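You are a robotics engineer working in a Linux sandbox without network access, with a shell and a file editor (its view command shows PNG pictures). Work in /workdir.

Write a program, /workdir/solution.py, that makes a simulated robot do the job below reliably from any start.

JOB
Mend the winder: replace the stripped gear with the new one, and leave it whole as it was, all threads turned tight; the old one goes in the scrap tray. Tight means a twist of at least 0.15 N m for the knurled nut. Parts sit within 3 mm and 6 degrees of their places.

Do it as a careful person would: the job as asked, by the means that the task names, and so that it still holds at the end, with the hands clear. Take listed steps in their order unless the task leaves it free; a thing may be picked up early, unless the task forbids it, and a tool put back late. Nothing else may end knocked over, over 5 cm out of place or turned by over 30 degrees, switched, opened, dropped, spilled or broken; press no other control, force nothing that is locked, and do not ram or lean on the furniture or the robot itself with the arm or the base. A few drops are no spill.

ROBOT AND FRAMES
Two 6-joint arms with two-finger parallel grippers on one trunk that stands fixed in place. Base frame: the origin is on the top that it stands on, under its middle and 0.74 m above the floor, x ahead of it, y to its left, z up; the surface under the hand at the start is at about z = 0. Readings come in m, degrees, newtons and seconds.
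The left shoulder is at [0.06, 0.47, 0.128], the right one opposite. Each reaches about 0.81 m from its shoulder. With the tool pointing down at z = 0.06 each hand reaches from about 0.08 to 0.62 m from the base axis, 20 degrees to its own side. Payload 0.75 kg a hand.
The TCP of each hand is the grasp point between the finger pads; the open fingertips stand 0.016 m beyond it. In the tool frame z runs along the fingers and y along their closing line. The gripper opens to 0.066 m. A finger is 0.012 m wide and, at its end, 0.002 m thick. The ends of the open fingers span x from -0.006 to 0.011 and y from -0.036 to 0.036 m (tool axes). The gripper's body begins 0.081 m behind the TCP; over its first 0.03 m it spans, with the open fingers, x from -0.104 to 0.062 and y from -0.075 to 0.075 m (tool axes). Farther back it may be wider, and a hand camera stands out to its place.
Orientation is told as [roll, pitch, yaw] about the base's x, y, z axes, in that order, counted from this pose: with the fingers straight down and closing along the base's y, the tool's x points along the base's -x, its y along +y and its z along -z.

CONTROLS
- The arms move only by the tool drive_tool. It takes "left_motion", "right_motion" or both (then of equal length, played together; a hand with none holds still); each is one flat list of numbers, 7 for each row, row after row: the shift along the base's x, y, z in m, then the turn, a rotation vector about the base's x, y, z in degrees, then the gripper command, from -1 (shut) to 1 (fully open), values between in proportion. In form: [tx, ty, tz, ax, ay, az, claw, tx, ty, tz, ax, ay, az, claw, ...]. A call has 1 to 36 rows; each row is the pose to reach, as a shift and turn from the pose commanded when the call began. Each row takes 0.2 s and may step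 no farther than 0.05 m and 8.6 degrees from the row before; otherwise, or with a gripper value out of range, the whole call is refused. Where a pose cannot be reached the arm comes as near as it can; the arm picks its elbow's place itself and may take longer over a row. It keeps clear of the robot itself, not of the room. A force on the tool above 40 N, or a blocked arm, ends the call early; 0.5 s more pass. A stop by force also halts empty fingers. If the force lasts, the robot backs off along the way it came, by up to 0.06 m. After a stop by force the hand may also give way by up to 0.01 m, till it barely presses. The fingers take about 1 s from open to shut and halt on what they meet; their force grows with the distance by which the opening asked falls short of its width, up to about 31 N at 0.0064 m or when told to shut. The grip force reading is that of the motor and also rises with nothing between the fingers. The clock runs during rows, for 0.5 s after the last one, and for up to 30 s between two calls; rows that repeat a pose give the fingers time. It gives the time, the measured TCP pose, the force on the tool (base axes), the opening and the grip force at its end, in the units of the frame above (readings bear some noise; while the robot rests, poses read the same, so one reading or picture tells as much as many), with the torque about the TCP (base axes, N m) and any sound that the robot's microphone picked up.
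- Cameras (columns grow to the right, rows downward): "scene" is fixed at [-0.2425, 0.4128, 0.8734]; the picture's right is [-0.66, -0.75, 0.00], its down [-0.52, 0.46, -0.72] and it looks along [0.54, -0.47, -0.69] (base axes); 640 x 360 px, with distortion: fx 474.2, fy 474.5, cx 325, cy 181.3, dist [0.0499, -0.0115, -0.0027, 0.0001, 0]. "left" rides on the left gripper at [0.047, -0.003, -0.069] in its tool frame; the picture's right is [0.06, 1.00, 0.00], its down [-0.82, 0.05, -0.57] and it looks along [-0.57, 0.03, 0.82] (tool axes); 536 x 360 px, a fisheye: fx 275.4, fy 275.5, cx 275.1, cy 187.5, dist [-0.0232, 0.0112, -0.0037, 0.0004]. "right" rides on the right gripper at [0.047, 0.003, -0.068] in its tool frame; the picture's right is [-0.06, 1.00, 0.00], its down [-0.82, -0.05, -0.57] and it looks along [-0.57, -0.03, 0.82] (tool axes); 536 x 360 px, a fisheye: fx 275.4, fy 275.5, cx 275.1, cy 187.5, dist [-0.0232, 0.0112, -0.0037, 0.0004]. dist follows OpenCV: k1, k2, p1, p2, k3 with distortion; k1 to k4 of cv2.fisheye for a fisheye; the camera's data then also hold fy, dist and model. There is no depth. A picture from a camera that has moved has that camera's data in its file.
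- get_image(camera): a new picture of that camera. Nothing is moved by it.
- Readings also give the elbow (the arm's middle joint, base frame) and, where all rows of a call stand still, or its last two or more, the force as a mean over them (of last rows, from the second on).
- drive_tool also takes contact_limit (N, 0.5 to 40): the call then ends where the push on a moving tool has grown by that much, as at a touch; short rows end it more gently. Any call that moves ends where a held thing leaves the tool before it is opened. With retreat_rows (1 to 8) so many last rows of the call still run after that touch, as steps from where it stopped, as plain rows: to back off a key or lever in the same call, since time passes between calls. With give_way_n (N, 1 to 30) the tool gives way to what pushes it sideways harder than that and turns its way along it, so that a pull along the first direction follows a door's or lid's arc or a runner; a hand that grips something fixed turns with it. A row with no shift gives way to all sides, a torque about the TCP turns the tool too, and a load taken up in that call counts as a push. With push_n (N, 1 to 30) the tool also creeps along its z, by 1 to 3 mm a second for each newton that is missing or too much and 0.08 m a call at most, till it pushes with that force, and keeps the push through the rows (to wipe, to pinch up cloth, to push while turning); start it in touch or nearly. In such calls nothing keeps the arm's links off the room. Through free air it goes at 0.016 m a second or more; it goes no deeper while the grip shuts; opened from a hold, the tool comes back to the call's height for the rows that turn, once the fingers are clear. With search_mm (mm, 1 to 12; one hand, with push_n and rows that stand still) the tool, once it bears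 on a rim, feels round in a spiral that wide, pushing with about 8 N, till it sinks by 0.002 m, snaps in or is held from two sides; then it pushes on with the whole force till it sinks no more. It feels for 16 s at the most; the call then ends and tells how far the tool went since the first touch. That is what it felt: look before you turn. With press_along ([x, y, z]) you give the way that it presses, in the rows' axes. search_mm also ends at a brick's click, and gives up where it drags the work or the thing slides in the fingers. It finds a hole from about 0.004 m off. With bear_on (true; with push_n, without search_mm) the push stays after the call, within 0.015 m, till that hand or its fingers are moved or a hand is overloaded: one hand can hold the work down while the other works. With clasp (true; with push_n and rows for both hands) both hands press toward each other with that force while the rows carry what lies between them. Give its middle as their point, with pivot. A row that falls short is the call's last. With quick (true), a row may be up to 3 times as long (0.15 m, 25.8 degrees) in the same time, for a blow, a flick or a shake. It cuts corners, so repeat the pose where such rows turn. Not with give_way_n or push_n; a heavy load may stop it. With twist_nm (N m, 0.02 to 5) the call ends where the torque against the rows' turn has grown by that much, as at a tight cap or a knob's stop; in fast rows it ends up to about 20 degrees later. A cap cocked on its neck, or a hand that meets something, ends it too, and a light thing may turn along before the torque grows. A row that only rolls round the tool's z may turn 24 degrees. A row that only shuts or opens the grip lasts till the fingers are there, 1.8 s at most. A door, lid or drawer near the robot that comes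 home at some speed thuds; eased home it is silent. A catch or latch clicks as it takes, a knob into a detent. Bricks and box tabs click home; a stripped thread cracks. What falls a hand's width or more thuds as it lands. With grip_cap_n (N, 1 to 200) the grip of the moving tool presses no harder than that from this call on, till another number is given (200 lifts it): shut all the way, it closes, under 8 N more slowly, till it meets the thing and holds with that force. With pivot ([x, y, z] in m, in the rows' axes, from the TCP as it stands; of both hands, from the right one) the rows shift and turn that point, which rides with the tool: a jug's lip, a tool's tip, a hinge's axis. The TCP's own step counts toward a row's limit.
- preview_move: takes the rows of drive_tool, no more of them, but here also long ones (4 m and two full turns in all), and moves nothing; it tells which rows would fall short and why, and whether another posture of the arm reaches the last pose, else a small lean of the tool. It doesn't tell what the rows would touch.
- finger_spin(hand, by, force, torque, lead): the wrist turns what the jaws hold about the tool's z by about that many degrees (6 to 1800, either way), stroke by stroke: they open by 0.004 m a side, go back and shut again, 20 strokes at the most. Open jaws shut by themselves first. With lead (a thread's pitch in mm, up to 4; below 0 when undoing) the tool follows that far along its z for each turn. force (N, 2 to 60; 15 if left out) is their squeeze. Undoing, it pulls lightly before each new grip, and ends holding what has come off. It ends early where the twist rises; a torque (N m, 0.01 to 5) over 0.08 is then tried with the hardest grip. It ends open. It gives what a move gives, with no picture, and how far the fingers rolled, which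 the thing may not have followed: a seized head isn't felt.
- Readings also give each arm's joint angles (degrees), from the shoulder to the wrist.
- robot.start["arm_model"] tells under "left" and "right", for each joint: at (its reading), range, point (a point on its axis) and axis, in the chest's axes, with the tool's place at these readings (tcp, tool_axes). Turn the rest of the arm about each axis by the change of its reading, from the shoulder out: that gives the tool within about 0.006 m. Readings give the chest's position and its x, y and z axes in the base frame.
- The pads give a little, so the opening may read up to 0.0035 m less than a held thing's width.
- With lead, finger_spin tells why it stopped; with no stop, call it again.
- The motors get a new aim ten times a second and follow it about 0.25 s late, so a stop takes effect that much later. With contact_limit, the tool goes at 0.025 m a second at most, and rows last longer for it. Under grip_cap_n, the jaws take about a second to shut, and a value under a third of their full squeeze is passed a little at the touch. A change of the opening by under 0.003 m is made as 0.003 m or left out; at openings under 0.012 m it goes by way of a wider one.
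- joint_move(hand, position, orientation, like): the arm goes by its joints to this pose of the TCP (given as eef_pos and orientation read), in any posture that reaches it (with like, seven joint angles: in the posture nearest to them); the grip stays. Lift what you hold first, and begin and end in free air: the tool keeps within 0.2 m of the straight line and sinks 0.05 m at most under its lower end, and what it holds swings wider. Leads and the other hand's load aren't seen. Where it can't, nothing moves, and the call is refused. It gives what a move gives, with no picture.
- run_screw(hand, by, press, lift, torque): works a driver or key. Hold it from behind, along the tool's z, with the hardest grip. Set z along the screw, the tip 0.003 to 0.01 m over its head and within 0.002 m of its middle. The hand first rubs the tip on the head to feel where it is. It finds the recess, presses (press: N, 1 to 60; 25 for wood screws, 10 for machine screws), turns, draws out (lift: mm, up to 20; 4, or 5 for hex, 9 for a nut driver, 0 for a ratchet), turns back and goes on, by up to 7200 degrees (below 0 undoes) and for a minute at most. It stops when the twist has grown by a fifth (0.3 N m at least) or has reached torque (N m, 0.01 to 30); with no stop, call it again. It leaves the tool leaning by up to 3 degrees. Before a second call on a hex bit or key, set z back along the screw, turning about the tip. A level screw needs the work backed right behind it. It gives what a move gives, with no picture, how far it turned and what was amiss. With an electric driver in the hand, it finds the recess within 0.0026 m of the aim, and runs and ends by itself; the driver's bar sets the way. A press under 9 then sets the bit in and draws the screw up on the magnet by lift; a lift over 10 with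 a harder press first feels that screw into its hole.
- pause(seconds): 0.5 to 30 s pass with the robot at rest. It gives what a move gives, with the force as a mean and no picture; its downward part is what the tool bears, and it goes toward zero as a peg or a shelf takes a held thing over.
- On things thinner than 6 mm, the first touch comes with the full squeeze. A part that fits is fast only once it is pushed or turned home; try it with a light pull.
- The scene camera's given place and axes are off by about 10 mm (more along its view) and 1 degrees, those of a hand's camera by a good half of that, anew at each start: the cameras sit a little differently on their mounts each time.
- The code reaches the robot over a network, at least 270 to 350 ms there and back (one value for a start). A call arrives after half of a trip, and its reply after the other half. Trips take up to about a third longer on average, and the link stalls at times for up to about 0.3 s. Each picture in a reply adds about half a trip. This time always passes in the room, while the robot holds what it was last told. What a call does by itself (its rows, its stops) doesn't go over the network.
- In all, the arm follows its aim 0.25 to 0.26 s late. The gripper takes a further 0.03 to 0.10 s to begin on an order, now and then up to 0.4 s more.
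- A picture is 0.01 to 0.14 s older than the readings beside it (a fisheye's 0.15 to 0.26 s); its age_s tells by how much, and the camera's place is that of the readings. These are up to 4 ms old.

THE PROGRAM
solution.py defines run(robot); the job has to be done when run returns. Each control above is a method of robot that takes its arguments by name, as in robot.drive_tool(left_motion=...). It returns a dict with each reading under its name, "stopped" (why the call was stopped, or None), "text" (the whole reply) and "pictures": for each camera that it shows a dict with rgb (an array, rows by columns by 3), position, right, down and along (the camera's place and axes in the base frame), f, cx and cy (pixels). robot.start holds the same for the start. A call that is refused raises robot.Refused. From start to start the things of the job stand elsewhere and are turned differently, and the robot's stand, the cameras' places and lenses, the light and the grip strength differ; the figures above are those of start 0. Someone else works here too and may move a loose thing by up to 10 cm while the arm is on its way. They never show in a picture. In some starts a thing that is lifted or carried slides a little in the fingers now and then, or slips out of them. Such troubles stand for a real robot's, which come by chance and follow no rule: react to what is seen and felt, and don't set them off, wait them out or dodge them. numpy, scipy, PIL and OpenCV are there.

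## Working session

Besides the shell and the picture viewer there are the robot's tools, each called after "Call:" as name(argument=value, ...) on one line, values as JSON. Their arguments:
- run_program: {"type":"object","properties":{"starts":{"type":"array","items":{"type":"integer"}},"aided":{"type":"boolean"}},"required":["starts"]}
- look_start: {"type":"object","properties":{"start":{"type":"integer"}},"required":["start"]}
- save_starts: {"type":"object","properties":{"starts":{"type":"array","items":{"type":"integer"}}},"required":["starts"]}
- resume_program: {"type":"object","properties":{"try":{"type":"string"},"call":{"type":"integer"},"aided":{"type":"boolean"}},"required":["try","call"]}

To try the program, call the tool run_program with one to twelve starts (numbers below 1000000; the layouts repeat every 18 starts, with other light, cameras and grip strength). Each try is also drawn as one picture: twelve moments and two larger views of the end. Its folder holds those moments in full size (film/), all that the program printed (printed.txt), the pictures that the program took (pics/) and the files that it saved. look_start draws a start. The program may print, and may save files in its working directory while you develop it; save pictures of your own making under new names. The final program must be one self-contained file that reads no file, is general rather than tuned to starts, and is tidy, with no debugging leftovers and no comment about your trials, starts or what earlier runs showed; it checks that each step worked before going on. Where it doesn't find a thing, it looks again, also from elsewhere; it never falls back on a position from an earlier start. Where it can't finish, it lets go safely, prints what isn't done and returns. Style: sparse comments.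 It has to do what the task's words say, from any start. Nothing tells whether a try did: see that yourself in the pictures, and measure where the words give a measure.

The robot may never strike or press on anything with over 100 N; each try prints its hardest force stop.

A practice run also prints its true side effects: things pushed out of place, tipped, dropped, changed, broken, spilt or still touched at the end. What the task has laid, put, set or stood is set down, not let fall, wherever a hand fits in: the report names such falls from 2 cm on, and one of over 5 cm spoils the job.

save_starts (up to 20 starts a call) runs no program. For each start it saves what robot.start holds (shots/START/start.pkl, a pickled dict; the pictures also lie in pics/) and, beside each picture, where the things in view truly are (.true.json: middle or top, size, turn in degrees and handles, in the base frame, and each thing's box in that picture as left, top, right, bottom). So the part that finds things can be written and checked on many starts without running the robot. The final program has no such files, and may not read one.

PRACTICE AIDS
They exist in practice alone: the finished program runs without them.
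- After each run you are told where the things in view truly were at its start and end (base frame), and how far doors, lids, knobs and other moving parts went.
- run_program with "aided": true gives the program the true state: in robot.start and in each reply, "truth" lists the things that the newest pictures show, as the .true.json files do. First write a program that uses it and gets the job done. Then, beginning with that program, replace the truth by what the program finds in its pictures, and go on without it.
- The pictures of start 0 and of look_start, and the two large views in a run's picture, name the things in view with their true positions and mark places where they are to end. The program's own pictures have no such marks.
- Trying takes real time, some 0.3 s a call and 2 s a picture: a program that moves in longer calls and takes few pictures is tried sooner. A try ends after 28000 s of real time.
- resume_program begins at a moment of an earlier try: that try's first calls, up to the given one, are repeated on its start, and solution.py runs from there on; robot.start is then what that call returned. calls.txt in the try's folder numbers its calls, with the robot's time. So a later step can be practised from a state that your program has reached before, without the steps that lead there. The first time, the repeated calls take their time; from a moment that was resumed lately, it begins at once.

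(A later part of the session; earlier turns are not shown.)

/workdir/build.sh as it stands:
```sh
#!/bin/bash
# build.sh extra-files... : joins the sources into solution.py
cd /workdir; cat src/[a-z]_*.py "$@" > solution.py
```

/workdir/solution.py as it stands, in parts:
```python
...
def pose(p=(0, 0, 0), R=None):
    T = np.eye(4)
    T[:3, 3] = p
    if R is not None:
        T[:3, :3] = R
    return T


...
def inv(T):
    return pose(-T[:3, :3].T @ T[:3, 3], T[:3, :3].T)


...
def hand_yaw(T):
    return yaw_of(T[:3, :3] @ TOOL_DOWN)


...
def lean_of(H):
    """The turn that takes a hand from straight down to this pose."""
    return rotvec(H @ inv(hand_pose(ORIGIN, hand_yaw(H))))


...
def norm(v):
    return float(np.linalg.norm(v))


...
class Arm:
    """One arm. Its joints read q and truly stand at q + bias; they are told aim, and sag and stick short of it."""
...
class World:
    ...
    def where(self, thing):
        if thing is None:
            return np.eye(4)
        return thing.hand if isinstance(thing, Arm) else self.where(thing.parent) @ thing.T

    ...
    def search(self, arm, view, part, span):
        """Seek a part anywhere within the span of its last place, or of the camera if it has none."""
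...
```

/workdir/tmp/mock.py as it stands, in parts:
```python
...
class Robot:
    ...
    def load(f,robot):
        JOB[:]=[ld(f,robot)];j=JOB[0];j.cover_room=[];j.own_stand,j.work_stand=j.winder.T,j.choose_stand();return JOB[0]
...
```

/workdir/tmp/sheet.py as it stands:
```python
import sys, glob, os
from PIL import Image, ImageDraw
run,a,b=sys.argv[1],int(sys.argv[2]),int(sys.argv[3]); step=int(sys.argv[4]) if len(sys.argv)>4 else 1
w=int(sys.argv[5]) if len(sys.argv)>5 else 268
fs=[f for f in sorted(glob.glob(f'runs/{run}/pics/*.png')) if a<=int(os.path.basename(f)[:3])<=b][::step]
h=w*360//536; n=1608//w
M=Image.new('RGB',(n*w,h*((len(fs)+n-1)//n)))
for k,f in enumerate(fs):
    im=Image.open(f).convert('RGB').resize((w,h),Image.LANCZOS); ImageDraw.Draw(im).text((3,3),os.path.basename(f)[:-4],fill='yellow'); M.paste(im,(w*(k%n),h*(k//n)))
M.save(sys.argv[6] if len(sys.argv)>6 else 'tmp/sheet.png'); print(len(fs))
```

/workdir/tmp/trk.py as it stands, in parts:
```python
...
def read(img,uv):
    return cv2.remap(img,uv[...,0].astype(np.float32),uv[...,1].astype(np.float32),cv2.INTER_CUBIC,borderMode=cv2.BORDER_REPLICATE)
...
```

```bash
cd /workdir && ./build.sh && head -5 runs/033_start2013/printed.txt | cut -c1-170; sed -n 6,62p runs/033_start2013/printed.txt | cut -c1-66
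```

```text
2013 pose 0.006 right hand would fall short: row 2, 3 (row 2: joint 6 at its end (1 is at the shoulder); short by 0.185 m and 52.0 degrees; another posture of the arm
2013 pose 0.003 right hand would fall short: row 2, 3 (row 2: joint 6 at its end (1 is at the shoulder); short by 0.186 m and 52.0 degrees; another posture of the arm
2013 pose 0 right hand would fall short: row 2, 3 (row 2: joint 6 at its end (1 is at the shoulder); short by 0.186 m and 52.0 degrees; another posture of the arm
2013 pose -0.003 right hand would fall short: row 2, 3 (row 2: joint 6 at its end (1 is at the shoulder); short by 0.186 m and 52.0 degrees; no clear posture reaches t
2013 pose -0.006 right hand would fall short: row 2, 3 (row 2: joint 6 at its end (1 is at the shoulder); short by 0.187 m and 53.0 degrees; no clear posture reaches t
0 -170 0 0.005 r 0.280 bulk 0.194 z 0.086 cloud 0.176 wrist 0.280 
0 -170 0 0.03 r 0.280 bulk 0.194 z 0.111 cloud 0.176 wrist 0.280  
0 -170 0 0.07 r 0.280 bulk 0.194 z 0.151 cloud 0.176 wrist 0.280  
0 -170 17 0.005 r 0.280 bulk 0.174 z 0.057 cloud 0.158 wrist 0.222
0 -170 17 0.03 r 0.280 bulk 0.174 z 0.082 cloud 0.158 wrist 0.222 
0 -170 17 0.07 r 0.280 bulk 0.174 z 0.122 cloud 0.158 wrist 0.222 
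0 -170 35 0.005 r 0.280 bulk 0.163 z 0.022 cloud 0.116 wrist 0.165
0 -170 35 0.03 r 0.280 bulk 0.163 z 0.047 cloud 0.116 wrist 0.165 
0 -170 35 0.07 r 0.280 bulk 0.163 z 0.087 cloud 0.116 wrist 0.165 
0 -135 0 0.005 r 0.280 bulk 0.216 z 0.086 cloud 0.169 wrist 0.280 
0 -135 0 0.03 r 0.280 bulk 0.216 z 0.111 cloud 0.169 wrist 0.280  
0 -135 0 0.07 r 0.280 bulk 0.216 z 0.151 cloud 0.169 wrist 0.280  
0 -135 17 0.005 r 0.280 bulk 0.195 z 0.063 cloud 0.147 wrist 0.222
0 -135 17 0.03 r 0.280 bulk 0.195 z 0.088 cloud 0.147 wrist 0.222 
0 -135 17 0.07 r 0.280 bulk 0.195 z 0.128 cloud 0.147 wrist 0.222 
0 -135 35 0.005 r 0.280 bulk 0.182 z 0.033 cloud 0.102 wrist 0.165
0 -135 35 0.03 r 0.280 bulk 0.182 z 0.058 cloud 0.102 wrist 0.165 
0 -135 35 0.07 r 0.280 bulk 0.182 z 0.098 cloud 0.102 wrist 0.165 
0 90 0 0.005 r 0.108 bulk 0.039 z 0.086 cloud 0.048 wrist 0.108 (r
0 90 0 0.03 r 0.101 bulk 0.032 z 0.111 cloud 0.041 wrist 0.101 (ro
0 90 0 0.07 r 0.081 bulk 0.012 z 0.151 cloud 0.021 wrist 0.081 (ro
0 90 17 0.005 r 0.132 bulk 0.043 z 0.062 cloud 0.051 wrist 0.074 (
0 90 17 0.03 r 0.129 bulk 0.039 z 0.087 cloud 0.048 wrist 0.070 (r
0 90 17 0.07 r 0.105 bulk 0.015 z 0.127 cloud 0.024 wrist 0.046 (r
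0 90 35 0.005 r 0.170 bulk 0.067 z 0.032 cloud 0.062 wrist 0.055 (
0 90 35 0.03 r 0.149 bulk 0.046 z 0.057 cloud 0.054 wrist 0.035 (r
0 90 35 0.07 r 0.132 bulk 0.029 z 0.097 cloud 0.037 wrist 0.018 (r
0 0 0 0.005 r 0.094 bulk 0.044 z 0.086 cloud 0.034 wrist 0.094 (ro
0 0 0 0.03 r 0.077 bulk 0.027 z 0.111 cloud 0.022 wrist 0.077 (row
0 0 0 0.07 r 0.063 bulk 0.013 z 0.151 cloud 0.018 wrist 0.063 
0 0 17 0.005 r 0.118 bulk 0.047 z 0.068 cloud 0.042 wrist 0.060 (r
0 0 17 0.03 r 0.112 bulk 0.040 z 0.093 cloud 0.036 wrist 0.053 (ro
0 0 17 0.07 r 0.091 bulk 0.019 z 0.133 cloud 0.022 wrist 0.033 (ro
0 0 35 0.005 r 0.153 bulk 0.065 z 0.043 cloud 0.051 wrist 0.038 (r
0 0 35 0.03 r 0.136 bulk 0.048 z 0.068 cloud 0.045 wrist 0.021 (ro
0 0 35 0.07 r 0.122 bulk 0.034 z 0.108 cloud 0.033 wrist 0.007 (ro
-45 -170 0 0.005 r 0.125 bulk 0.042 z 0.086 cloud 0.023 wrist 0.12
-45 -170 0 0.03 r 0.118 bulk 0.035 z 0.111 cloud 0.017 wrist 0.118
-45 -170 0 0.07 r 0.108 bulk 0.026 z 0.151 cloud 0.007 wrist 0.108
-45 -170 17 0.005 r 0.177 bulk 0.072 z 0.057 cloud 0.056 wrist 0.1
-45 -170 17 0.03 r 0.160 bulk 0.055 z 0.082 cloud 0.039 wrist 0.10
-45 -170 17 0.07 r 0.146 bulk 0.042 z 0.122 cloud 0.025 wrist 0.08
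-45 -170 35 0.005 r 0.215 bulk 0.098 z 0.022 cloud 0.059 wrist 0.1
-45 -170 35 0.03 r 0.194 bulk 0.078 z 0.047 cloud 0.046 wrist 0.07
-45 -170 35 0.07 r 0.180 bulk 0.065 z 0.087 cloud 0.040 wrist 0.06
-45 -135 0 0.005 r 0.101 bulk 0.047 z 0.086 cloud 0.012 wrist 0.10
-45 -135 0 0.03 r 0.087 bulk 0.038 z 0.111 cloud 0.006 wrist 0.087
-45 -135 0 0.07 r 0.067 bulk 0.031 z 0.151 cloud 0.013 wrist 0.067
-45 -135 17 0.005 r 0.122 bulk 0.047 z 0.063 cloud 0.012 wrist 0.0
-45 -135 17 0.03 r 0.105 bulk 0.036 z 0.088 cloud 0.008 wrist 0.04
-45 -135 17 0.07 r 0.094 bulk 0.032 z 0.128 cloud 0.017 wrist 0.03
-45 -135 35 0.005 r 0.149 bulk 0.058 z 0.033 cloud 0.013 wrist 0.0
-45 -135 35 0.03 r 0.132 bulk 0.044 z 0.058 cloud 0.009 wrist 0.01
-45 -135 35 0.07 r 0.115 bulk 0.034 z 0.098 cloud 0.008 wrist 0.00
-45 90 0 0.005 r 0.108 bulk 0.039 z 0.086 cloud 0.048 wrist 0.108 
-45 90 0 0.03 r 0.101 bulk 0.032 z 0.111 cloud 0.041 wrist 0.101 (
-45 90 0 0.07 r 0.081 bulk 0.012 z 0.151 cloud 0.021 wrist 0.081 (
```

```bash
cd /workdir && cat > tmp/tcps.py <<'E'
import glob,os,json,numpy as np,pickle,sys
sys.path.insert(0,'.')
import solution as S
np.set_printoptions(precision=0,suppress=True)
run,a,b=sys.argv[1],int(sys.argv[2]),int(sys.argv[3])
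class R: pass
r=R(); r.start=pickle.load(open('shots/15/start.pkl','rb'))
arms={s:S.Arm(r,s) for s in('left','right')}
calls=[l.split() for l in open(f'runs/{run}/calls.txt')]
pics=sorted(f for f in glob.glob(f'runs/{run}/pics/*.json') if not os.path.basename(f).startswith('000') and 'true' not in f)
g=[c for c in calls if c[-1]=='get_image']; out=[]
for c,p in zip(g,pics):
    if a<=int(c[0])<=b:
        j=json.load(open(p)); u,_,vt=np.linalg.svd(np.array([j['right'],j['down'],j['along']]).T); side=os.path.basename(p)[4:-5]
        H=S.pose(j['position'],u@vt)@S.inv(arms[side].mount)
        out.append('%s/%s%s %s y%.0f l%.0f'%(c[0],os.path.basename(p)[:3],side[0],H[:3,3]*1000,S.hand_yaw(H)/S.DEG,S.norm(S.lean_of(H))/S.DEG))
for k in range(0,len(out),4): print(' | '.join(out[k:k+4]))
E
python tmp/tcps.py 031_start2014 10 400; python tmp/sheet.py 031_start2014 268 400 1 160 tmp/s1.png
```

```text
12/015l [179. 118. 300.] y-0 l0 | 15/019r [154. -72. 178.] y55 l1 | 17/022r [179. -76. 183.] y60 l0 | 19/024r [178. -75. 124.] y60 l1
21/027r [178. -74. 124.] y60 l1 | 23/029r [178. -74. 146.] y60 l1 | 25/032r [ 246. -203.   83.] y89 l2 | 30/038r [ 241. -201.  128.] y90 l1
32/041r [222.   8. 148.] y63 l1 | 34/043r [223.   8.  82.] y61 l1 | 36/046r [223.   8.  83.] y60 l1 | 38/048r [223.   8. 105.] y61 l1
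40/051r [ 409. -216.   36.] y74 l19 | 46/058r [ 410. -215.   72.] y75 l19 | 48/061r [199. -33.  98.] y-30 l1 | 50/063r [198. -36.  68.] y-30 l0
58/073r [176. -35. 100.] y-32 l2 | 61/077r [104. -90.  95.] y-78 l0 | 63/079r [104. -91.  70.] y-77 l0 | 65/082r [103. -90.  70.] y-78 l1
67/085r [104. -89.  71.] y-77 l1 | 70/089r [103. -90.  72.] y-77 l1 | 72/092r [104. -89.  72.] y-77 l1 | 75/096r [104. -90.  73.] y-76 l1
78/100r [104. -91.  74.] y-76 l1 | 80/102r [105. -90.  74.] y-76 l1 | 82/105r [104. -89.  74.] y-77 l1 | 85/108r [105. -90.  75.] y-117 l0
87/110r [105. -90.  89.] y-117 l0 | 89/113r [  95. -240.   33.] y154 l0 | 94/118r [  95. -237.   47.] y155 l0 | 97/122r [254.  38.  99.] y-91 l1
99/124r [254.  32.  70.] y-92 l1 | 100/125r [254.  32.  70.] y-92 l1 | 102/128r [255.  32.  70.] y-91 l1 | 104/130r [256.  33.  70.] y-91 l1
107/134r [256.  33.  74.] y-91 l1 | 109/136r [255.  31.  74.] y-91 l1 | 111/139r [255.  32.  74.] y-91 l1 | 113/141r [255.  32.  76.] y-91 l1
115/144r [256.  33.  76.] y-91 l1 | 117/146r [256.  33.  76.] y-132 l1 | 119/148r [256.  32.  91.] y-132 l1 | 122/152r [ 387. -282.   33.] y-101 l1
128/158r [ 392. -279.   47.] y-101 l2 | 131/162r [179. -42.  98.] y148 l0 | 133/164r [177. -38.  68.] y148 l0 | 135/166r [178. -37.  68.] y148 l1
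137/168r [178. -37. 108.] y148 l0 | 139/170r [344. -79.  39.] y150 l0 | 145/177r [344. -78.  56.] y150 l0 | 147/179r [172. -45.  77.] y43 l0
149/181r [172. -47.  43.] y43 l1 | 151/183r [172. -47.  43.] y43 l1 | 153/186r [172. -46. 102.] y43 l1 | 155/188r [ 252. -344.   82.] y34 l1
157/190r [ 257. -337.   43.] y34 l1 | 163/196r [ 258. -334.   63.] y34 l1 | 167/201l [316. 198.  55.] y-53 l4 | 169/203l [316. 202.  28.] y-48 l2
171/205l [317. 203.  28.] y-48 l3 | 173/207l [318. 203.  44.] y-48 l3 | 175/209l [171. -47. 176.] y-90 l3 | 177/212l [176. -46. 110.] y-91 l3
179/214l [176. -47.  98.] y-91 l3 | 182/217l [176. -47.  70.] y-91 l3 | 186/221l [175. -47.  55.] y-91 l3 | 191/226l [175. -48.  42.] y-91 l3
194/230l [176. -50.  76.] y-91 l3 | 198/234r [328. -73.  53.] y-30 l0 | 200/236r [328. -73.  24.] y-30 l1 | 202/238r [328. -73.  24.] y-30 l1
204/240r [327. -74.  37.] y-30 l1 | 206/242r [164. -32. 116.] y-32 l0 | 208/245r [162. -31. 103.] y-32 l1 | 212/249r [163. -31.  95.] y-32 l0
215/252r [162. -31.  86.] y-32 l1 | 220/257r [163. -32.  68.] y-32 l1 | 223/260r [164. -30. 100.] y-32 l1 | 226/264r [ 389. -281.   49.] y29 l1
228/266r [ 391. -285.   20.] y29 l0 | 230/268r [ 391. -284.   20.] y29 l0 | 232/270r [ 391. -284.   35.] y29 l0 | 234/272r [257.  27.  97.] y73 l1
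236/274r [259.  30.  84.] y73 l1 | 242/281r [257.  30.  76.] y73 l2 | 244/283r [257.  34.  78.] y-133 l2 | 248/287r [256.  33.  75.] y-133 l1
252/292r [258.  33.  78.] y-132 l1 | 257/297r [257.  32.  74.] y-133 l1 | 260/300r [258.  32.  74.] y-132 l1 | 263/304r [259.  33.  76.] y-133 l1
267/308r [258.  33.  71.] y-132 l1 | 271/313r [238.  20.  95.] y25 l1 | 273/315r [257.  35.  95.] y-92 l1 | 275/317r [256.  33.  68.] y-92 l1
277/319r [259.  34.  70.] y-133 l1 | 281/324r [273.  23.  94.] y-162 l2 | 284/327r [251.  18.  97.] y-76 l1 | 286/329r [251.  19.  66.] y-76 l1
289/332r [255.  21.  71.] y-132 l1 | 294/338r [257.  20.  99.] y-156 l0 | 296/340r [  91. -241.   45.] y142 l1 | 302/346r [  89. -256.  218.] y82 l2
304/348r [ 139. -306.   76.] y118 l0 | 306/350r [ 135. -294.   45.] y82 l1 | 308/352r [ 135. -293.   19.] y82 l0 | 310/354r [ 135. -292.   19.] y83 l0
312/357r [ 135. -291.   33.] y83 l0 | 314/359r [ 104. -100.   94.] y79 l2 | 316/361r [ 100. -104.   83.] y79 l0 | 322/367r [  99. -102.   74.] y79 l1
324/369r [ 99. -98.  75.] y-117 l1 | 327/372r [ 98. -99.  74.] y-117 l0 | 330/375r [ 99. -98.  74.] y-117 l1 | 333/379r [ 99. -98.  74.] y-117 l1
336/382r [ 98. -98.  74.] y-117 l0 | 339/385r [ 99. -98.  74.] y-116 l0 | 342/388r [ 99. -99.  73.] y-117 l0 | 346/393r [ 104. -107.  101.] y119 l1
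348/395r [ 406. -215.   71.] y75 l19 | 350/397r [ 406. -216.   22.] y75 l19 | 353/400r [ 408. -215.   21.] y74 l19 | 355/402r [ 408. -216.   36.] y74 l19
357/404r [198.  -9. 111.] y59 l0 | 359/406r [198.  -8. 101.] y59 l0 | 370/417r [200.  -7. 150.] y59 l1 | 372/420r [ 240. -210.  127.] y55 l1
374/422r [ 242. -209.   68.] y54 l2 | 377/425r [ 242. -209.   67.] y53 l1 | 379/427r [ 242. -209.   81.] y54 l1 | 381/429r [146. -93. 151.] y82 l2
383/431r [147. -90. 138.] y82 l1 | 392/440r [146. -87. 184.] y82 l1
42
```

View /workdir/tmp/s1.png

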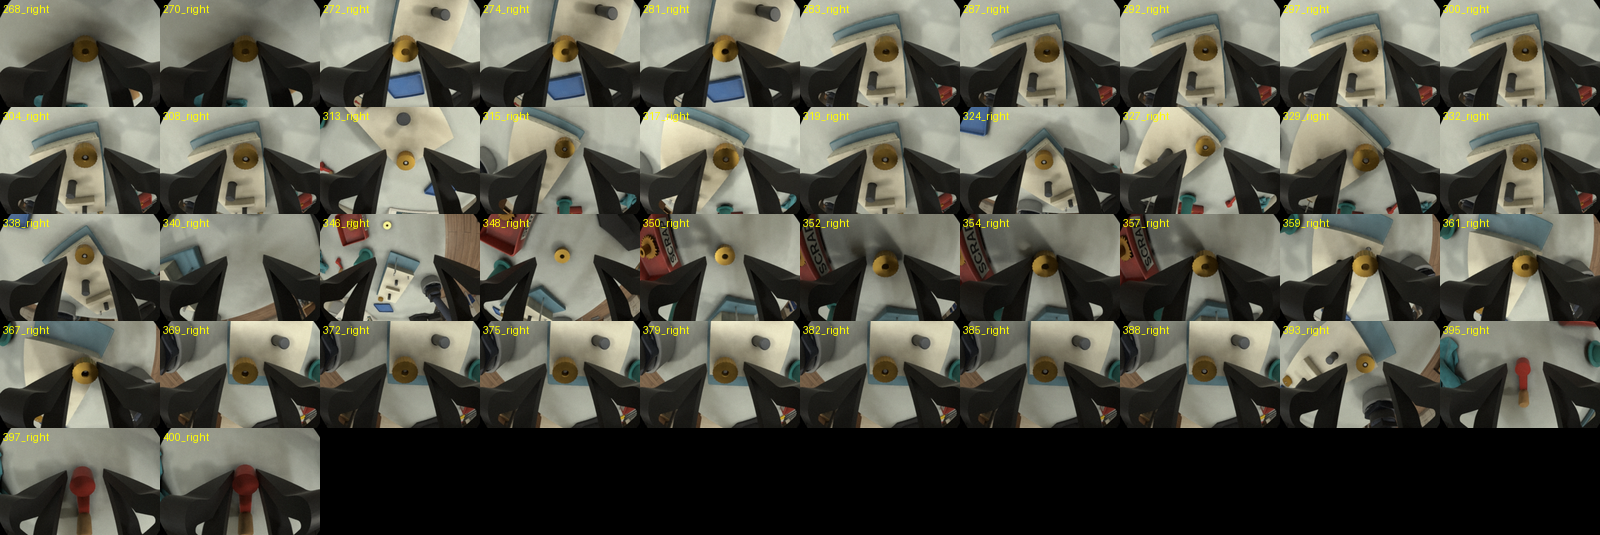

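```bash
cd /workdir && export PYTHONPATH=$PYTHONPATH:tmp && python - <<'E'
import glob,pickle,sys,re,numpy as np,types
src=open('solution.py').read(); m=types.ModuleType('sol'); sys.modules['sol']=m; exec(src,m.__dict__)
class Un(pickle.Unpickler):
    def persistent_load(s,p): return None
    def find_class(s,mod,n): return getattr(m,n) if mod=='sol' else super().find_class(mod,n)
np.set_printoptions(precision=0,suppress=True)
for d in sorted(glob.glob('runs/028_start*')+glob.glob('runs/022_start*')):
    try:
        log=Un(open(d+'/log.pkl','rb')).load()
    except Exception as e: print(d,e); continue
    tw=[(n,np.array(t['centre'][:2])) for n,_,_,r in log for t in r.get('truth',[]) if t['name']=='yarn winder']
    out=[]
    for k in (1,2,3,5,8,11,14):
        try: j=Un(open(d+'/step%02d.pkl'%k,'rb')).load()
        except Exception as e: continue
        n=int(re.search(r'(\d+) +\d+ +===== %d '%k,open(d+'/dev.txt').read()).group(1))
        t=[p for i,p in tw if i<=n] or [tw[0][1]]
        out.append('%d:%s'%(k,(j.winder.T[:2,3]-t[-1])*1000))
    print(d[5:],' '.join(out),'moved',(tw[-1][1]-tw[0][1])*1000, 'slides',open(d+'/dev.txt').read().count('choose_grip cover -> ') )
E
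```

```text
022_start100 1:[-8. -2.] 2:[-4.  3.] 3:[-5.  4.] 5:[-6.  3.] 8:[-6.  2.] 11:[-6.  3.] 14:[-6.  3.] moved [ -5. -16.] slides 0
022_start104 1:[13.  8.] 2:[5. 1.] 3:[6. 1.] 5:[5. 1.] 8:[9. 2.] 11:[8. 1.] 14:[8. 2.] moved [-3.  2.] slides 0
022_start115 1:[7. 9.] 2:[3. 5.] 3:[4. 6.] 5:[3. 5.] 8:[5. 5.] 11:[6. 4.] moved [-20.  37.] slides 0
022_start133 1:[ 7. 11.] 2:[2. 4.] 3:[1. 4.] 5:[-0.  3.] 8:[5. 2.] 11:[5. 4.] 14:[4. 2.] moved [-14.  19.] slides 0
022_start151 1:[7. 6.] 2:[3. 4.] 3:[4. 5.] 5:[2. 5.] 8:[6. 3.] 11:[3. 3.] 14:[5. 3.] moved [-11.  11.] slides 0
022_start169 1:[7. 8.] 2:[4. 3.] 3:[4. 5.] 5:[2. 4.] 8:[3. 3.] 11:[4. 4.] 14:[4. 3.] moved [-7. 11.] slides 0
022_start84 1:[-11. -10.] 2:[-2. -3.] 3:[-3. -3.] 5:[-2. -1.] 8:[-3.  1.] 11:[-2.  1.] 14:[-1. -0.] moved [ 1. -8.] slides 0
022_start85 1:[5. 6.] 2:[4. 6.] 3:[3. 6.] 5:[2. 4.] 8:[3. 6.] moved [0. 0.] slides 0
022_start86 1:[9. 9.] 2:[3. 4.] 3:[4. 4.] 5:[2. 4.] 8:[8. 2.] 11:[8. 4.] 14:[11. -0.] moved [-10.   7.] slides 0
022_start87 1:[-15.  -1.] 2:[1. 1.] 3:[0. 0.] 5:[-1.  1.] 8:[1. 0.] 11:[-1. -0.] 14:[-3.  2.] moved [ 2. -4.] slides 0
022_start88 1:[-17.   4.] 2:[3. 1.] 3:[2. 1.] 5:[2. 1.] 8:[1. 0.] 11:[ 4. -0.] 14:[ 6. -1.] moved [-7.  1.] slides 0
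022_start89 1:[-3. -1.] 2:[3. 1.] 3:[3. 2.] 5:[3. 1.] 8:[2. 2.] 11:[2. 3.] 14:[2. 3.] moved [-1. -1.] slides 0
028_start101 1:[13.  6.] 2:[-1.  4.] 3:[-1.  4.] 5:[4. 2.] 8:[ 2. -0.] 11:[4. 4.] 14:[1. 3.] moved [-2. -4.] slides 0
028_start103 1:[7. 3.] 2:[7. 8.] 3:[6. 7.] 5:[4. 5.] 8:[8. 7.] 11:[6. 6.] 14:[4. 4.] moved [ 0. -5.] slides 0
028_start30 1:[-7. -3.] 2:[ 0. -0.] 3:[ 1. -0.] 5:[ 0. -0.] 8:[ 1. -2.] 11:[-2.  2.] 14:[-1. -1.] moved [  0. -11.] slides 0
028_start79 1:[ 7. 12.] 2:[3. 6.] 3:[4. 6.] 5:[6. 2.] 8:[5. 2.] 11:[7. 3.] 14:[6. 2.] moved [-17.  20.] slides 0
028_start90 1:[10.  5.] 2:[ 2. -1.] 3:[ 3. -0.] 5:[3. 2.] 8:[3. 1.] 11:[2. 0.] 14:[3. 1.] moved [-1.  4.] slides 0
028_start91 1:[ 1. -2.] 2:[ 1. -1.] 3:[2. 0.] 5:[0. 0.] 8:[-0. -2.] 11:[ 0. -1.] 14:[ 3. -1.] moved [-2.  4.] slides 0
028_start92 1:[-8. -7.] 2:[ 3. -3.] 3:[ 3. -1.] 5:[6. 1.] 8:[5. 1.] 11:[8. 3.] 14:[7. 2.] moved [-3.  0.] slides 0
028_start94 1:[9. 8.] 2:[-5.  1.] 3:[-5.  1.] 5:[-6.  2.] 8:[-5. -0.] 11:[-7. -0.] 14:[-6.  1.] moved [ 0. -2.] slides 0
028_start95 1:[-9.  5.] 2:[-2.  5.] 3:[-2.  4.] 5:[-5.  2.] 8:[-3.  1.] 11:[-7.  4.] 14:[-5.  3.] moved [  0. -14.] slides 0
028_start96 1:[-23.  -4.] 2:[4. 4.] 3:[2. 4.] 5:[-9. -4.] 8:[8. 1.] 11:[8. 2.] 14:[5. 4.] moved [-24. -11.] slides 0
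028_start98 1:[-2. -8.] 2:[-3. -2.] 3:[-3. -2.] 5:[-2. -1.] 8:[-5. -1.] 11:[-4. -0.] 14:[-3. -1.] moved [1. 3.] slides 0
028_start99 1:[11.  5.] 2:[-0. -2.] 3:[ 0. -1.] 5:[-0.  1.] 8:[-2. -2.] 11:[-1.  0.] 14:[-0. -0.] moved [-1.  0.] slides 0
```

```bash
cd /workdir && export PYTHONPATH=$PYTHONPATH:tmp && python - <<'E'
import glob,pickle,sys,re,numpy as np,types
src=open('solution.py').read(); m=types.ModuleType('sol'); sys.modules['sol']=m; exec(src,m.__dict__)
class Un(pickle.Unpickler):
    def persistent_load(s,p): return None
    def find_class(s,mod,n): return getattr(m,n) if mod=='sol' else super().find_class(mod,n)
np.set_printoptions(precision=0,suppress=True)
A=[]
for d in sorted(glob.glob('runs/028_start*')+glob.glob('runs/022_start*')):
    log=Un(open(d+'/log.pkl','rb')).load()
    def first(name): return next(np.array(t['centre'][:2]) for n,_,_,r in log for t in r.get('truth',[]) if t['name']==name)
    j=Un(open(d+'/step01.pkl','rb')).load()
    e=[(j.where(p)[:2,3]-first(n))*1000 for p,n in((j.winder,'yarn winder'),(j.scrap,'scrap tray'),(j.new,'new gear'))]
    A.append(np.concatenate(e)); print(d[5:],*e, 'sd',np.sqrt(np.diag(j.doubt)[20:22])*1000)
A=np.array(A); np.set_printoptions(precision=2); print(A.std(0),(A[:,2:4]-A[:,:2]).std(0),(A[:,4:]-A[:,:2]).std(0))
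E
```

```text
022_start100 [-8. -2.] [3. 7.] [-2. -3.] sd [11.  4.]
022_start104 [13.  8.] [13. -5.] [8. 9.] sd [9. 5.]
022_start115 [7. 9.] [ 2. -6.] [0. 8.] sd [11.  7.]
022_start133 [ 7. 11.] [ 1. -3.] [ 2. 11.] sd [11.  7.]
022_start151 [7. 6.] [ 3. -5.] [0. 6.] sd [11.  7.]
022_start169 [7. 8.] [ 2. -8.] [0. 7.] sd [11.  7.]
022_start84 [-11. -10.] [-8. -9.] [-2. -7.] sd [11.  5.]
022_start85 [5. 6.] [15.  8.] [4. 9.] sd [10.  5.]
022_start86 [9. 9.] [10. -2.] [4. 9.] sd [9. 5.]
022_start87 [-15.  -1.] [16. -1.] [-1. -2.] sd [10.  4.]
022_start88 [-17.   4.] [-1. -6.] [ 5. -5.] sd [9. 4.]
022_start89 [-3. -1.] [  3. -10.] [2. 2.] sd [11.  6.]
028_start101 [13.  6.] [5. 5.] [-3.  6.] sd [11.  6.]
028_start103 [7. 3.] [28.  1.] [5. 6.] sd [10.  5.]
028_start30 [-7. -3.] [-8. -8.] [2. 0.] sd [11.  5.]
028_start79 [ 7. 12.] [ 3. -6.] [ 1. 11.] sd [11.  7.]
028_start90 [10.  5.] [-7. -8.] [8. 8.] sd [9. 4.]
028_start91 [ 1. -2.] [-13. -14.] [ 7. -2.] sd [10.  4.]
028_start92 [-8. -7.] [-9. -8.] [ 1. -6.] sd [10.  4.]
028_start94 [9. 8.] [6. 3.] [-6. 11.] sd [12.  5.]
028_start95 [-9.  5.] [10.  1.] [-4.  3.] sd [10.  4.]
028_start96 [-23.  -4.] [11.  1.] [-11.  -1.] sd [12.  5.]
028_start98 [-2. -8.] [-9.  2.] [ 1. -8.] sd [11.  4.]
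028_start99 [11.  5.] [-9. -5.] [ 6. 10.] sd [9. 4.]
[10.12  6.15  9.7   5.54  4.49  6.03] [13.54  7.79] [8.93 2.68]
```

```bash
cd /workdir; ls; md5sum solution.py tmp/solution_029.py; wc -l src/*.py solution.py
```

```text
__pycache__
build.sh
mk.sh
pics
runs
shots
solution.py
src
start0
tmp
f27177ec097d524c3ed7e61e2217056f  solution.py
f27177ec097d524c3ed7e61e2217056f  tmp/solution_029.py
   249 src/a_geom.py
   362 src/b_vision.py
    93 src/c_model.py
   265 src/d_arm.py
   169 src/dev.py
   302 src/e_world.py
   159 src/f_plan.py
   474 src/g_job.py
    13 src/h_run.py
  1917 solution.py
  4003 total
```

```bash
cd /workdir; cat src/d_arm.py
```

```text
# ---------------------------------------------------------------- arms

JOINTS = [0, 1, 3, 4, 5, 6]
LOWEST, HIGHEST = np.array([[-170, -100, 15, -100, 20, -168], [170, 68, 175, 100, 120, 168]]) * DEG
OPEN = 0.066


def read_pose(reply, side):
    R = Rotation.from_euler("xyz", reply[side + "_orientation"], degrees=True).as_matrix()
    return pose(reply[side + "_eef_pos"], R @ TOOL_DOWN)


def hand_cloud(opening):
    """Points on the fingers (their tips first), the camera and the gripper's body, in the tool frame."""
    y = min(opening, OPEN) / MM / 2
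    levels = (((-6, 8), 1, 16), ((-7, 12), 6, -3), ((-10, 17), 12, -22), ((-12, 22), 26, -34), ((-13, 25), 40, -45))
    points = [(x, side * (y + out), z) for xs, out, z in levels for x in xs for side in (-1, 1)]
    points += [(x, y, -55) for x in (30, 65) for y in (-18, 18)]
    points += [(x, y, -81) for x in range(-100, 61, 32) for y in (-60, -20, 20, 60)]
    points += [(x, y, z) for x in (-60, 60) for y in (-50, 50) for z in (-130, -200)]
    return np.array(points) * MM


class Arm:
    """One arm. Its joints read q and truly stand at q + bias; they are told aim, and sag and stick short of it."""

    def __init__(self, robot, side):
        self.robot, self.side = robot, side
        start = robot.start
        model, chest = start["arm_model"][side], np.array(start["chest position"])
        self.signs = np.r_[np.ones(5), np.sign(np.dot(model["axis"][6], model["tool_axes"][2]))]
        self.zero = np.array(model["at"])[JOINTS] * DEG * self.signs
        self.points = np.array(model["point"])[JOINTS] + chest
        self.axes = unit(np.array(model["axis"])[JOINTS]) * self.signs[:, None]
        u, _, vt = np.linalg.svd(np.array(model["tool_axes"]).T)
        self.tool = pose(model["tcp"] + chest, u @ vt)
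        self.shoulder = self.points[1]
        self.length = norm(self.points[2] - self.points[1]) + norm(self.points[4] - self.points[2])
        self.wrist = norm(self.tool[:3, 3] - self.points[4])
        self.bias, self.snapped = np.zeros(6), False
        self.take(start)
        self.reckon()
        self.mount = inv(read_pose(start, side)) @ View(start["pictures"][side]).told
        self.seen_at, self.opening, self.white = self.q, self.gap, None
        self.rest = hand_pose((0.3, 0.95 * self.shoulder[1], 0.28), 0)

    # ------------------------------------------------------------ geometry

    def chain(self, q):
        T, points, axes = np.eye(4), [], []
        for p, a, angle in zip(self.points, self.axes, q - self.zero):
            points.append(apply(T, p))
            axes.append(T[:3, :3] @ a)
            R = turn(a * angle)
            T = T @ pose(p - R @ p, R)
        return T @ self.tool, np.array(points), np.array(axes)

    def forward(self, q):
        return self.chain(q)[0]

    def jacobian(self, q):
        T, points, axes = self.chain(q)
        return T, np.vstack([np.cross(axes, T[:3, 3] - points).T, axes.T])

    def solve(self, goal, q):
        for _ in range(25):
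            T, J = self.jacobian(q)
            step = np.linalg.solve(J.T @ J + 2e-5 * np.eye(6), J.T @ gap_between(goal, T))
            q = q + step * min(1, 0.3 / max(norm(step), 1e-9))
            if norm(step) < 1e-4:
                break
        return q

    @property
    def hand(self):
        return self.forward(self.q + self.bias)

    def wrist_at(self, T):
        return T[:3, 3] - self.wrist * T[:3, 2]

    def spare_reach(self, T):
        return self.length - norm(self.wrist_at(T) - self.shoulder)

    def bearing(self, p):
        return np.arctan2(p[..., 1] - self.shoulder[1], p[..., 0] - self.shoulder[0])

    def roll_at(self, T):
        return wrap(self.bearing(T[:3, 3]) - hand_yaw(T))

    def can_reach(self, T):
        if self.spare_reach(T) < 3 * MM:
            return False
        q = self.solve(T, np.array([self.bearing(self.wrist_at(T)), 0.3, 1.5, 0, 1.3, self.roll_at(T)]))
        return is_near(self.forward(q), T, MM, DEG) and (q > LOWEST).all() and (q < HIGHEST).all()

    def within_reach(self, T, margin=4 * MM):
        out = self.wrist_at(T) - self.shoulder
        most = np.sqrt((self.length - margin) ** 2 - out[2] ** 2)
        return shifted(T, out * LEVEL * min(0, most / norm(out[:2]) - 1))

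    def leaning(self, T, margin=7 * MM):
        """The pose, with the fingers tipped outward by up to 4 degrees if it takes that to reach it."""
        hinge = flat(*apply(T, PAD), self.bearing(T[:3, 3]))
        lean = np.clip((margin - self.spare_reach(T)) / (0.9 * self.wrist), 0, 4 * DEG)
        return hinge @ pitched(-lean) @ inv(hinge) @ T

    def between(self, start, goal, pace):
        """Even steps from pose to pose, turning the way that keeps the wrist's roll in its range."""
        sweep = wrap(self.bearing(goal[:3, 3]) - self.bearing(start[:3, 3])) - self.roll_at(goal) + self.roll_at(start)
        shift, yaw, lean = goal[:3, 3] - start[:3, 3], hand_yaw(start), lean_of(start)
        tip = lean_of(goal) - lean
        n = int(np.ceil(max(norm(shift) / pace, norm(tip + UP * sweep) / (7.2 * DEG), 1e-6)))
        return [nudged(hand_pose(start[:3, 3] + t * shift, yaw + t * sweep), np.r_[ORIGIN, lean + t * tip])
                for t in np.linspace(0, 1, n + 1)]

    def by_wrist(self, goal, point, level=0.0):
        """The goal, tipped a little about a point of the hand so that the stiff big joints need not turn back."""
        pivot, wrist = apply(goal, point), self.wrist_at(self.hand)
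        stem = self.wrist_at(goal) - pivot
        if norm((wrist - pivot - stem) * LEVEL) > 3.5 * MM or norm(lean_of(goal)) > 10 * DEG:
            return goal
        new = (wrist - pivot) * LEVEL
        new[2] = np.sqrt(stem @ stem - new @ new)
        R = turn(np.cross(unit(stem), unit(new)))
        rise = wrist[2] - pivot[2] - new[2]
        return pose(pivot + R @ (goal[:3, 3] - pivot) + UP * rise * (abs(rise) < level), R @ goal[:3, :3])

    # ------------------------------------------------------------ soft joints

    def give(self, q):
        """How far each joint sags under the arm's weight, and how far it trails its command while it moves."""
        T, points, axes = self.chain(q)
        levers, hand = np.cross(axes, UP), T[:3, 3] - points[4]
        upper, fore = (points[2] - points[1]) @ levers[1], (points[4] - points[2]) @ levers[1]
        load = fore + 0.74 * upper + 0.13 * hand @ levers[1]
        sag = [0, 0.45 - 3.47 * load, -0.18 - 1.46 * (fore + 0.64 * hand @ levers[1]), *(-2.4 * levers[3:5] @ hand), 0]
        return np.array(sag) * DEG, np.array([0.2, 2.05 * load - 0.12, 0.44, 0.08, 0.05, 0.35]) * DEG

    def take(self, reply):
        """Note a reply's readings; the pose is read more finely than the joints, so it refines them."""
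        side, self.stopped = self.side, reply.get("stopped")
        if "out of reach" in reply.get("text", ""):
            self.stopped = self.stopped or f"the {side} hand fell short"
        q = np.array(reply[side + "_joint angles"])[JOINTS] * DEG * self.signs
        T, J = self.jacobian(q)
        w = 1 / np.array([0.1 * MM] * 3 + [0.06 * DEG] * 3) ** 2
        error = gap_between(read_pose(reply, side), T)
        self.q = q + np.linalg.solve((J.T * w) @ J + np.eye(6) / (0.08 * DEG) ** 2, (J.T * w) @ error)
        self.gap = reply[side + "_finger_gap"]
        self.borne = reply.get(side + "_mean force", reply[side + "_wrist_force"])[2]
        self.snapped |= "snap" in str(reply.get("heard"))

    def reckon(self):
        """Guess where the command lies after a call that set it by itself."""
        self.aim, self.unsure = self.q + self.give(self.q)[0], np.diag(slack(4, 6, 0.8, 0.8) ** 2)
        self.command = self.forward(self.aim)

    def learn(self, start, path):
        """After a move through free air, what the hand missed its goal by tells where the command really lies."""
        moved = np.abs(np.diff([start, *path[:-1], self.q], axis=0)).sum(0)
        T, J = self.jacobian(self.q)
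        self.unsure = self.unsure + (J * (0.003 * moved) ** 2) @ J.T
        error = gap_between(T, self.forward(path[-1]))
        if (np.abs(error) > 2 * np.sqrt(np.diag(self.unsure)) + slack(8, 10, 3, 4)).any():
            self.unsure = self.unsure + np.diag((error / 2) ** 2)
            raise Setback(f"the {self.side} hand was held up on its way")
        sticking = np.where(moved > np.array([0.3, 0.3, 0.3, -1, -1, 0.3]) * DEG, 0.22 * DEG, 2 * DEG)
        gain = self.unsure @ np.linalg.inv(self.unsure + (J * sticking ** 2) @ J.T + np.diag(slack(0.5, 0.5, 0.1, 0.1) ** 2))
        self.command, self.unsure = nudged(self.command, gain @ error), self.unsure - gain @ self.unsure
        self.aim = self.solve(self.command, self.aim)

    # ------------------------------------------------------------ moves

    def drive(self, rows, **options):
        """rows: shifts and turns from the present command, each with an opening. False if a twist ended it."""
        motion = [round(float(v), 5) for d, gap in rows for v in (*d[:3], *d[3:] / DEG, 2 * min(gap, OPEN) / OPEN - 1)]
        try:
            self.take(self.robot.drive_tool(**{self.side + "_motion": motion}, **options))
        except self.robot.Refused as why:
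            self.stopped, options = str(why), {}
        self.opening, self.command = rows[-1][1], nudged(self.command, rows[-1][0])
        if self.stopped:
            self.reckon()
            if "twist_nm" not in options:
                raise Setback(self.stopped)
        return not self.stopped

    def send(self, aims, opening=None, **options):
        """Drive through joint commands, a row for each or more where one would be too long."""
        opening, poses = self.opening if opening is None else opening, [self.command]
        for aim in aims:
            last = poses[-1]
            d = gap_between(self.forward(aim), last)
            n = int(np.ceil(max(norm(d[:3]) / 0.048, norm(d[3:]) / (8.4 * DEG), 1e-6)))
            poses += [nudged(last, d * k / n) for k in range(1, n + 1)]
        self.aim = aims[-1]
        while len(poses) > 1:
            steps = [gap_between(T, self.command) for T in poses[1:37]]
            n = next((k for k, d in enumerate(steps) if norm(d[3:]) > 170 * DEG), len(steps))
            self.drive([(d, opening) for d in steps[:n]], **options)
            poses = poses[n:]

    def move(self, *goals, pace=0.03, free=True, **options):
        """Along straight lines through the goals, each joint told ahead by its sag and friction; free: it touches nothing."""
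        path, T, start = [self.q], self.hand, self.q
        for goal in goals:
            d = gap_between(goal, T)
            n = int(np.ceil(max(norm(d[:3]) / pace, norm(d[3:]) / (7.5 * DEG), 1e-6)))
            for k in range(1, n + 1):
                path.append(self.solve(self.within_reach(nudged(T, d * k / n), MM), path[-1] + self.bias) - self.bias)
            T = goal
        q, way, aims = start, np.zeros(6), []
        for step in path[1:]:
            sag, friction = self.give(step)
            going = np.abs(step - q) > 0.04 * DEG
            way, q = np.where(going, np.sign(step - q), way), np.where(going, step, q)
            aims.append(q + sag + way * friction)
        self.send(aims + aims[-1:] * 2 + ([q + sag] if free else []), **options)
        if free:
            self.learn(start, path[1:])

    def rise(self, height, pace=0.02, free=False):
        self.move(self.within_reach(self.leaning(raised(self.hand, height), 3 * MM), 2 * MM), pace=pace, free=free)

    def glide(self, goal, point=ORIGIN, pace=0.008, **options):
        self.move(self.by_wrist(goal, point), pace=pace, **options)

    def align(self, goal, point, close=1.2 * MM, free=True):
        """Edge a point of the hand up to a nearby goal unless it is as close as it can be set; gives how far off it was."""
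        miss, twist = apply(goal, point) - apply(self.hand, point), gap_between(goal, self.hand)[3:]
        if norm(miss) > 15 * MM or norm(twist) > 12 * DEG:
            raise Setback("the work has shifted")
        if norm(miss[:2]) > close or abs(miss[2]) > 2 * MM or norm(twist) > 1.8 * DEG:
            self.move(self.by_wrist(goal, point, 1.5 * MM), pace=0.008, free=free)
        return norm(miss * [1, 1, 0.5])

    def jaws(self, opening):
        self.send([self.aim], opening)

    def relax(self):
        self.send([self.q + self.give(self.q)[0]] * 2)

    def roll(self, *steps, **options):
        """Steps about and along the wrist's own axis: each a reading for its roll, an opening and a depth."""
        axis, rows, last = self.command[:3, 2], [], self.aim[5]
        for angle, opening, depth in steps:
            n = max(1, int(np.ceil(abs(angle - last) / (23 * DEG))))
            rows += [(np.r_[axis * depth, axis * (a - self.aim[5])], opening) for a in np.linspace(last, angle, n + 1)[1:]]
            last = angle
        done = self.drive(rows, **options)
        if done:
            self.aim = self.solve(self.command, np.r_[self.aim[:5], last])
        return done

    def spin(self, torque):
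        """Screw down what lies between the fingers; True if the twist reached the torque."""
        try:
            self.take(self.robot.finger_spin(hand=self.side, by=720, force=20, torque=torque, lead=1))
        except self.robot.Refused as why:
            raise Setback(str(why)) from None
        self.reckon()
        self.opening = self.gap
        return "rose to the torque" in str(self.stopped)
```

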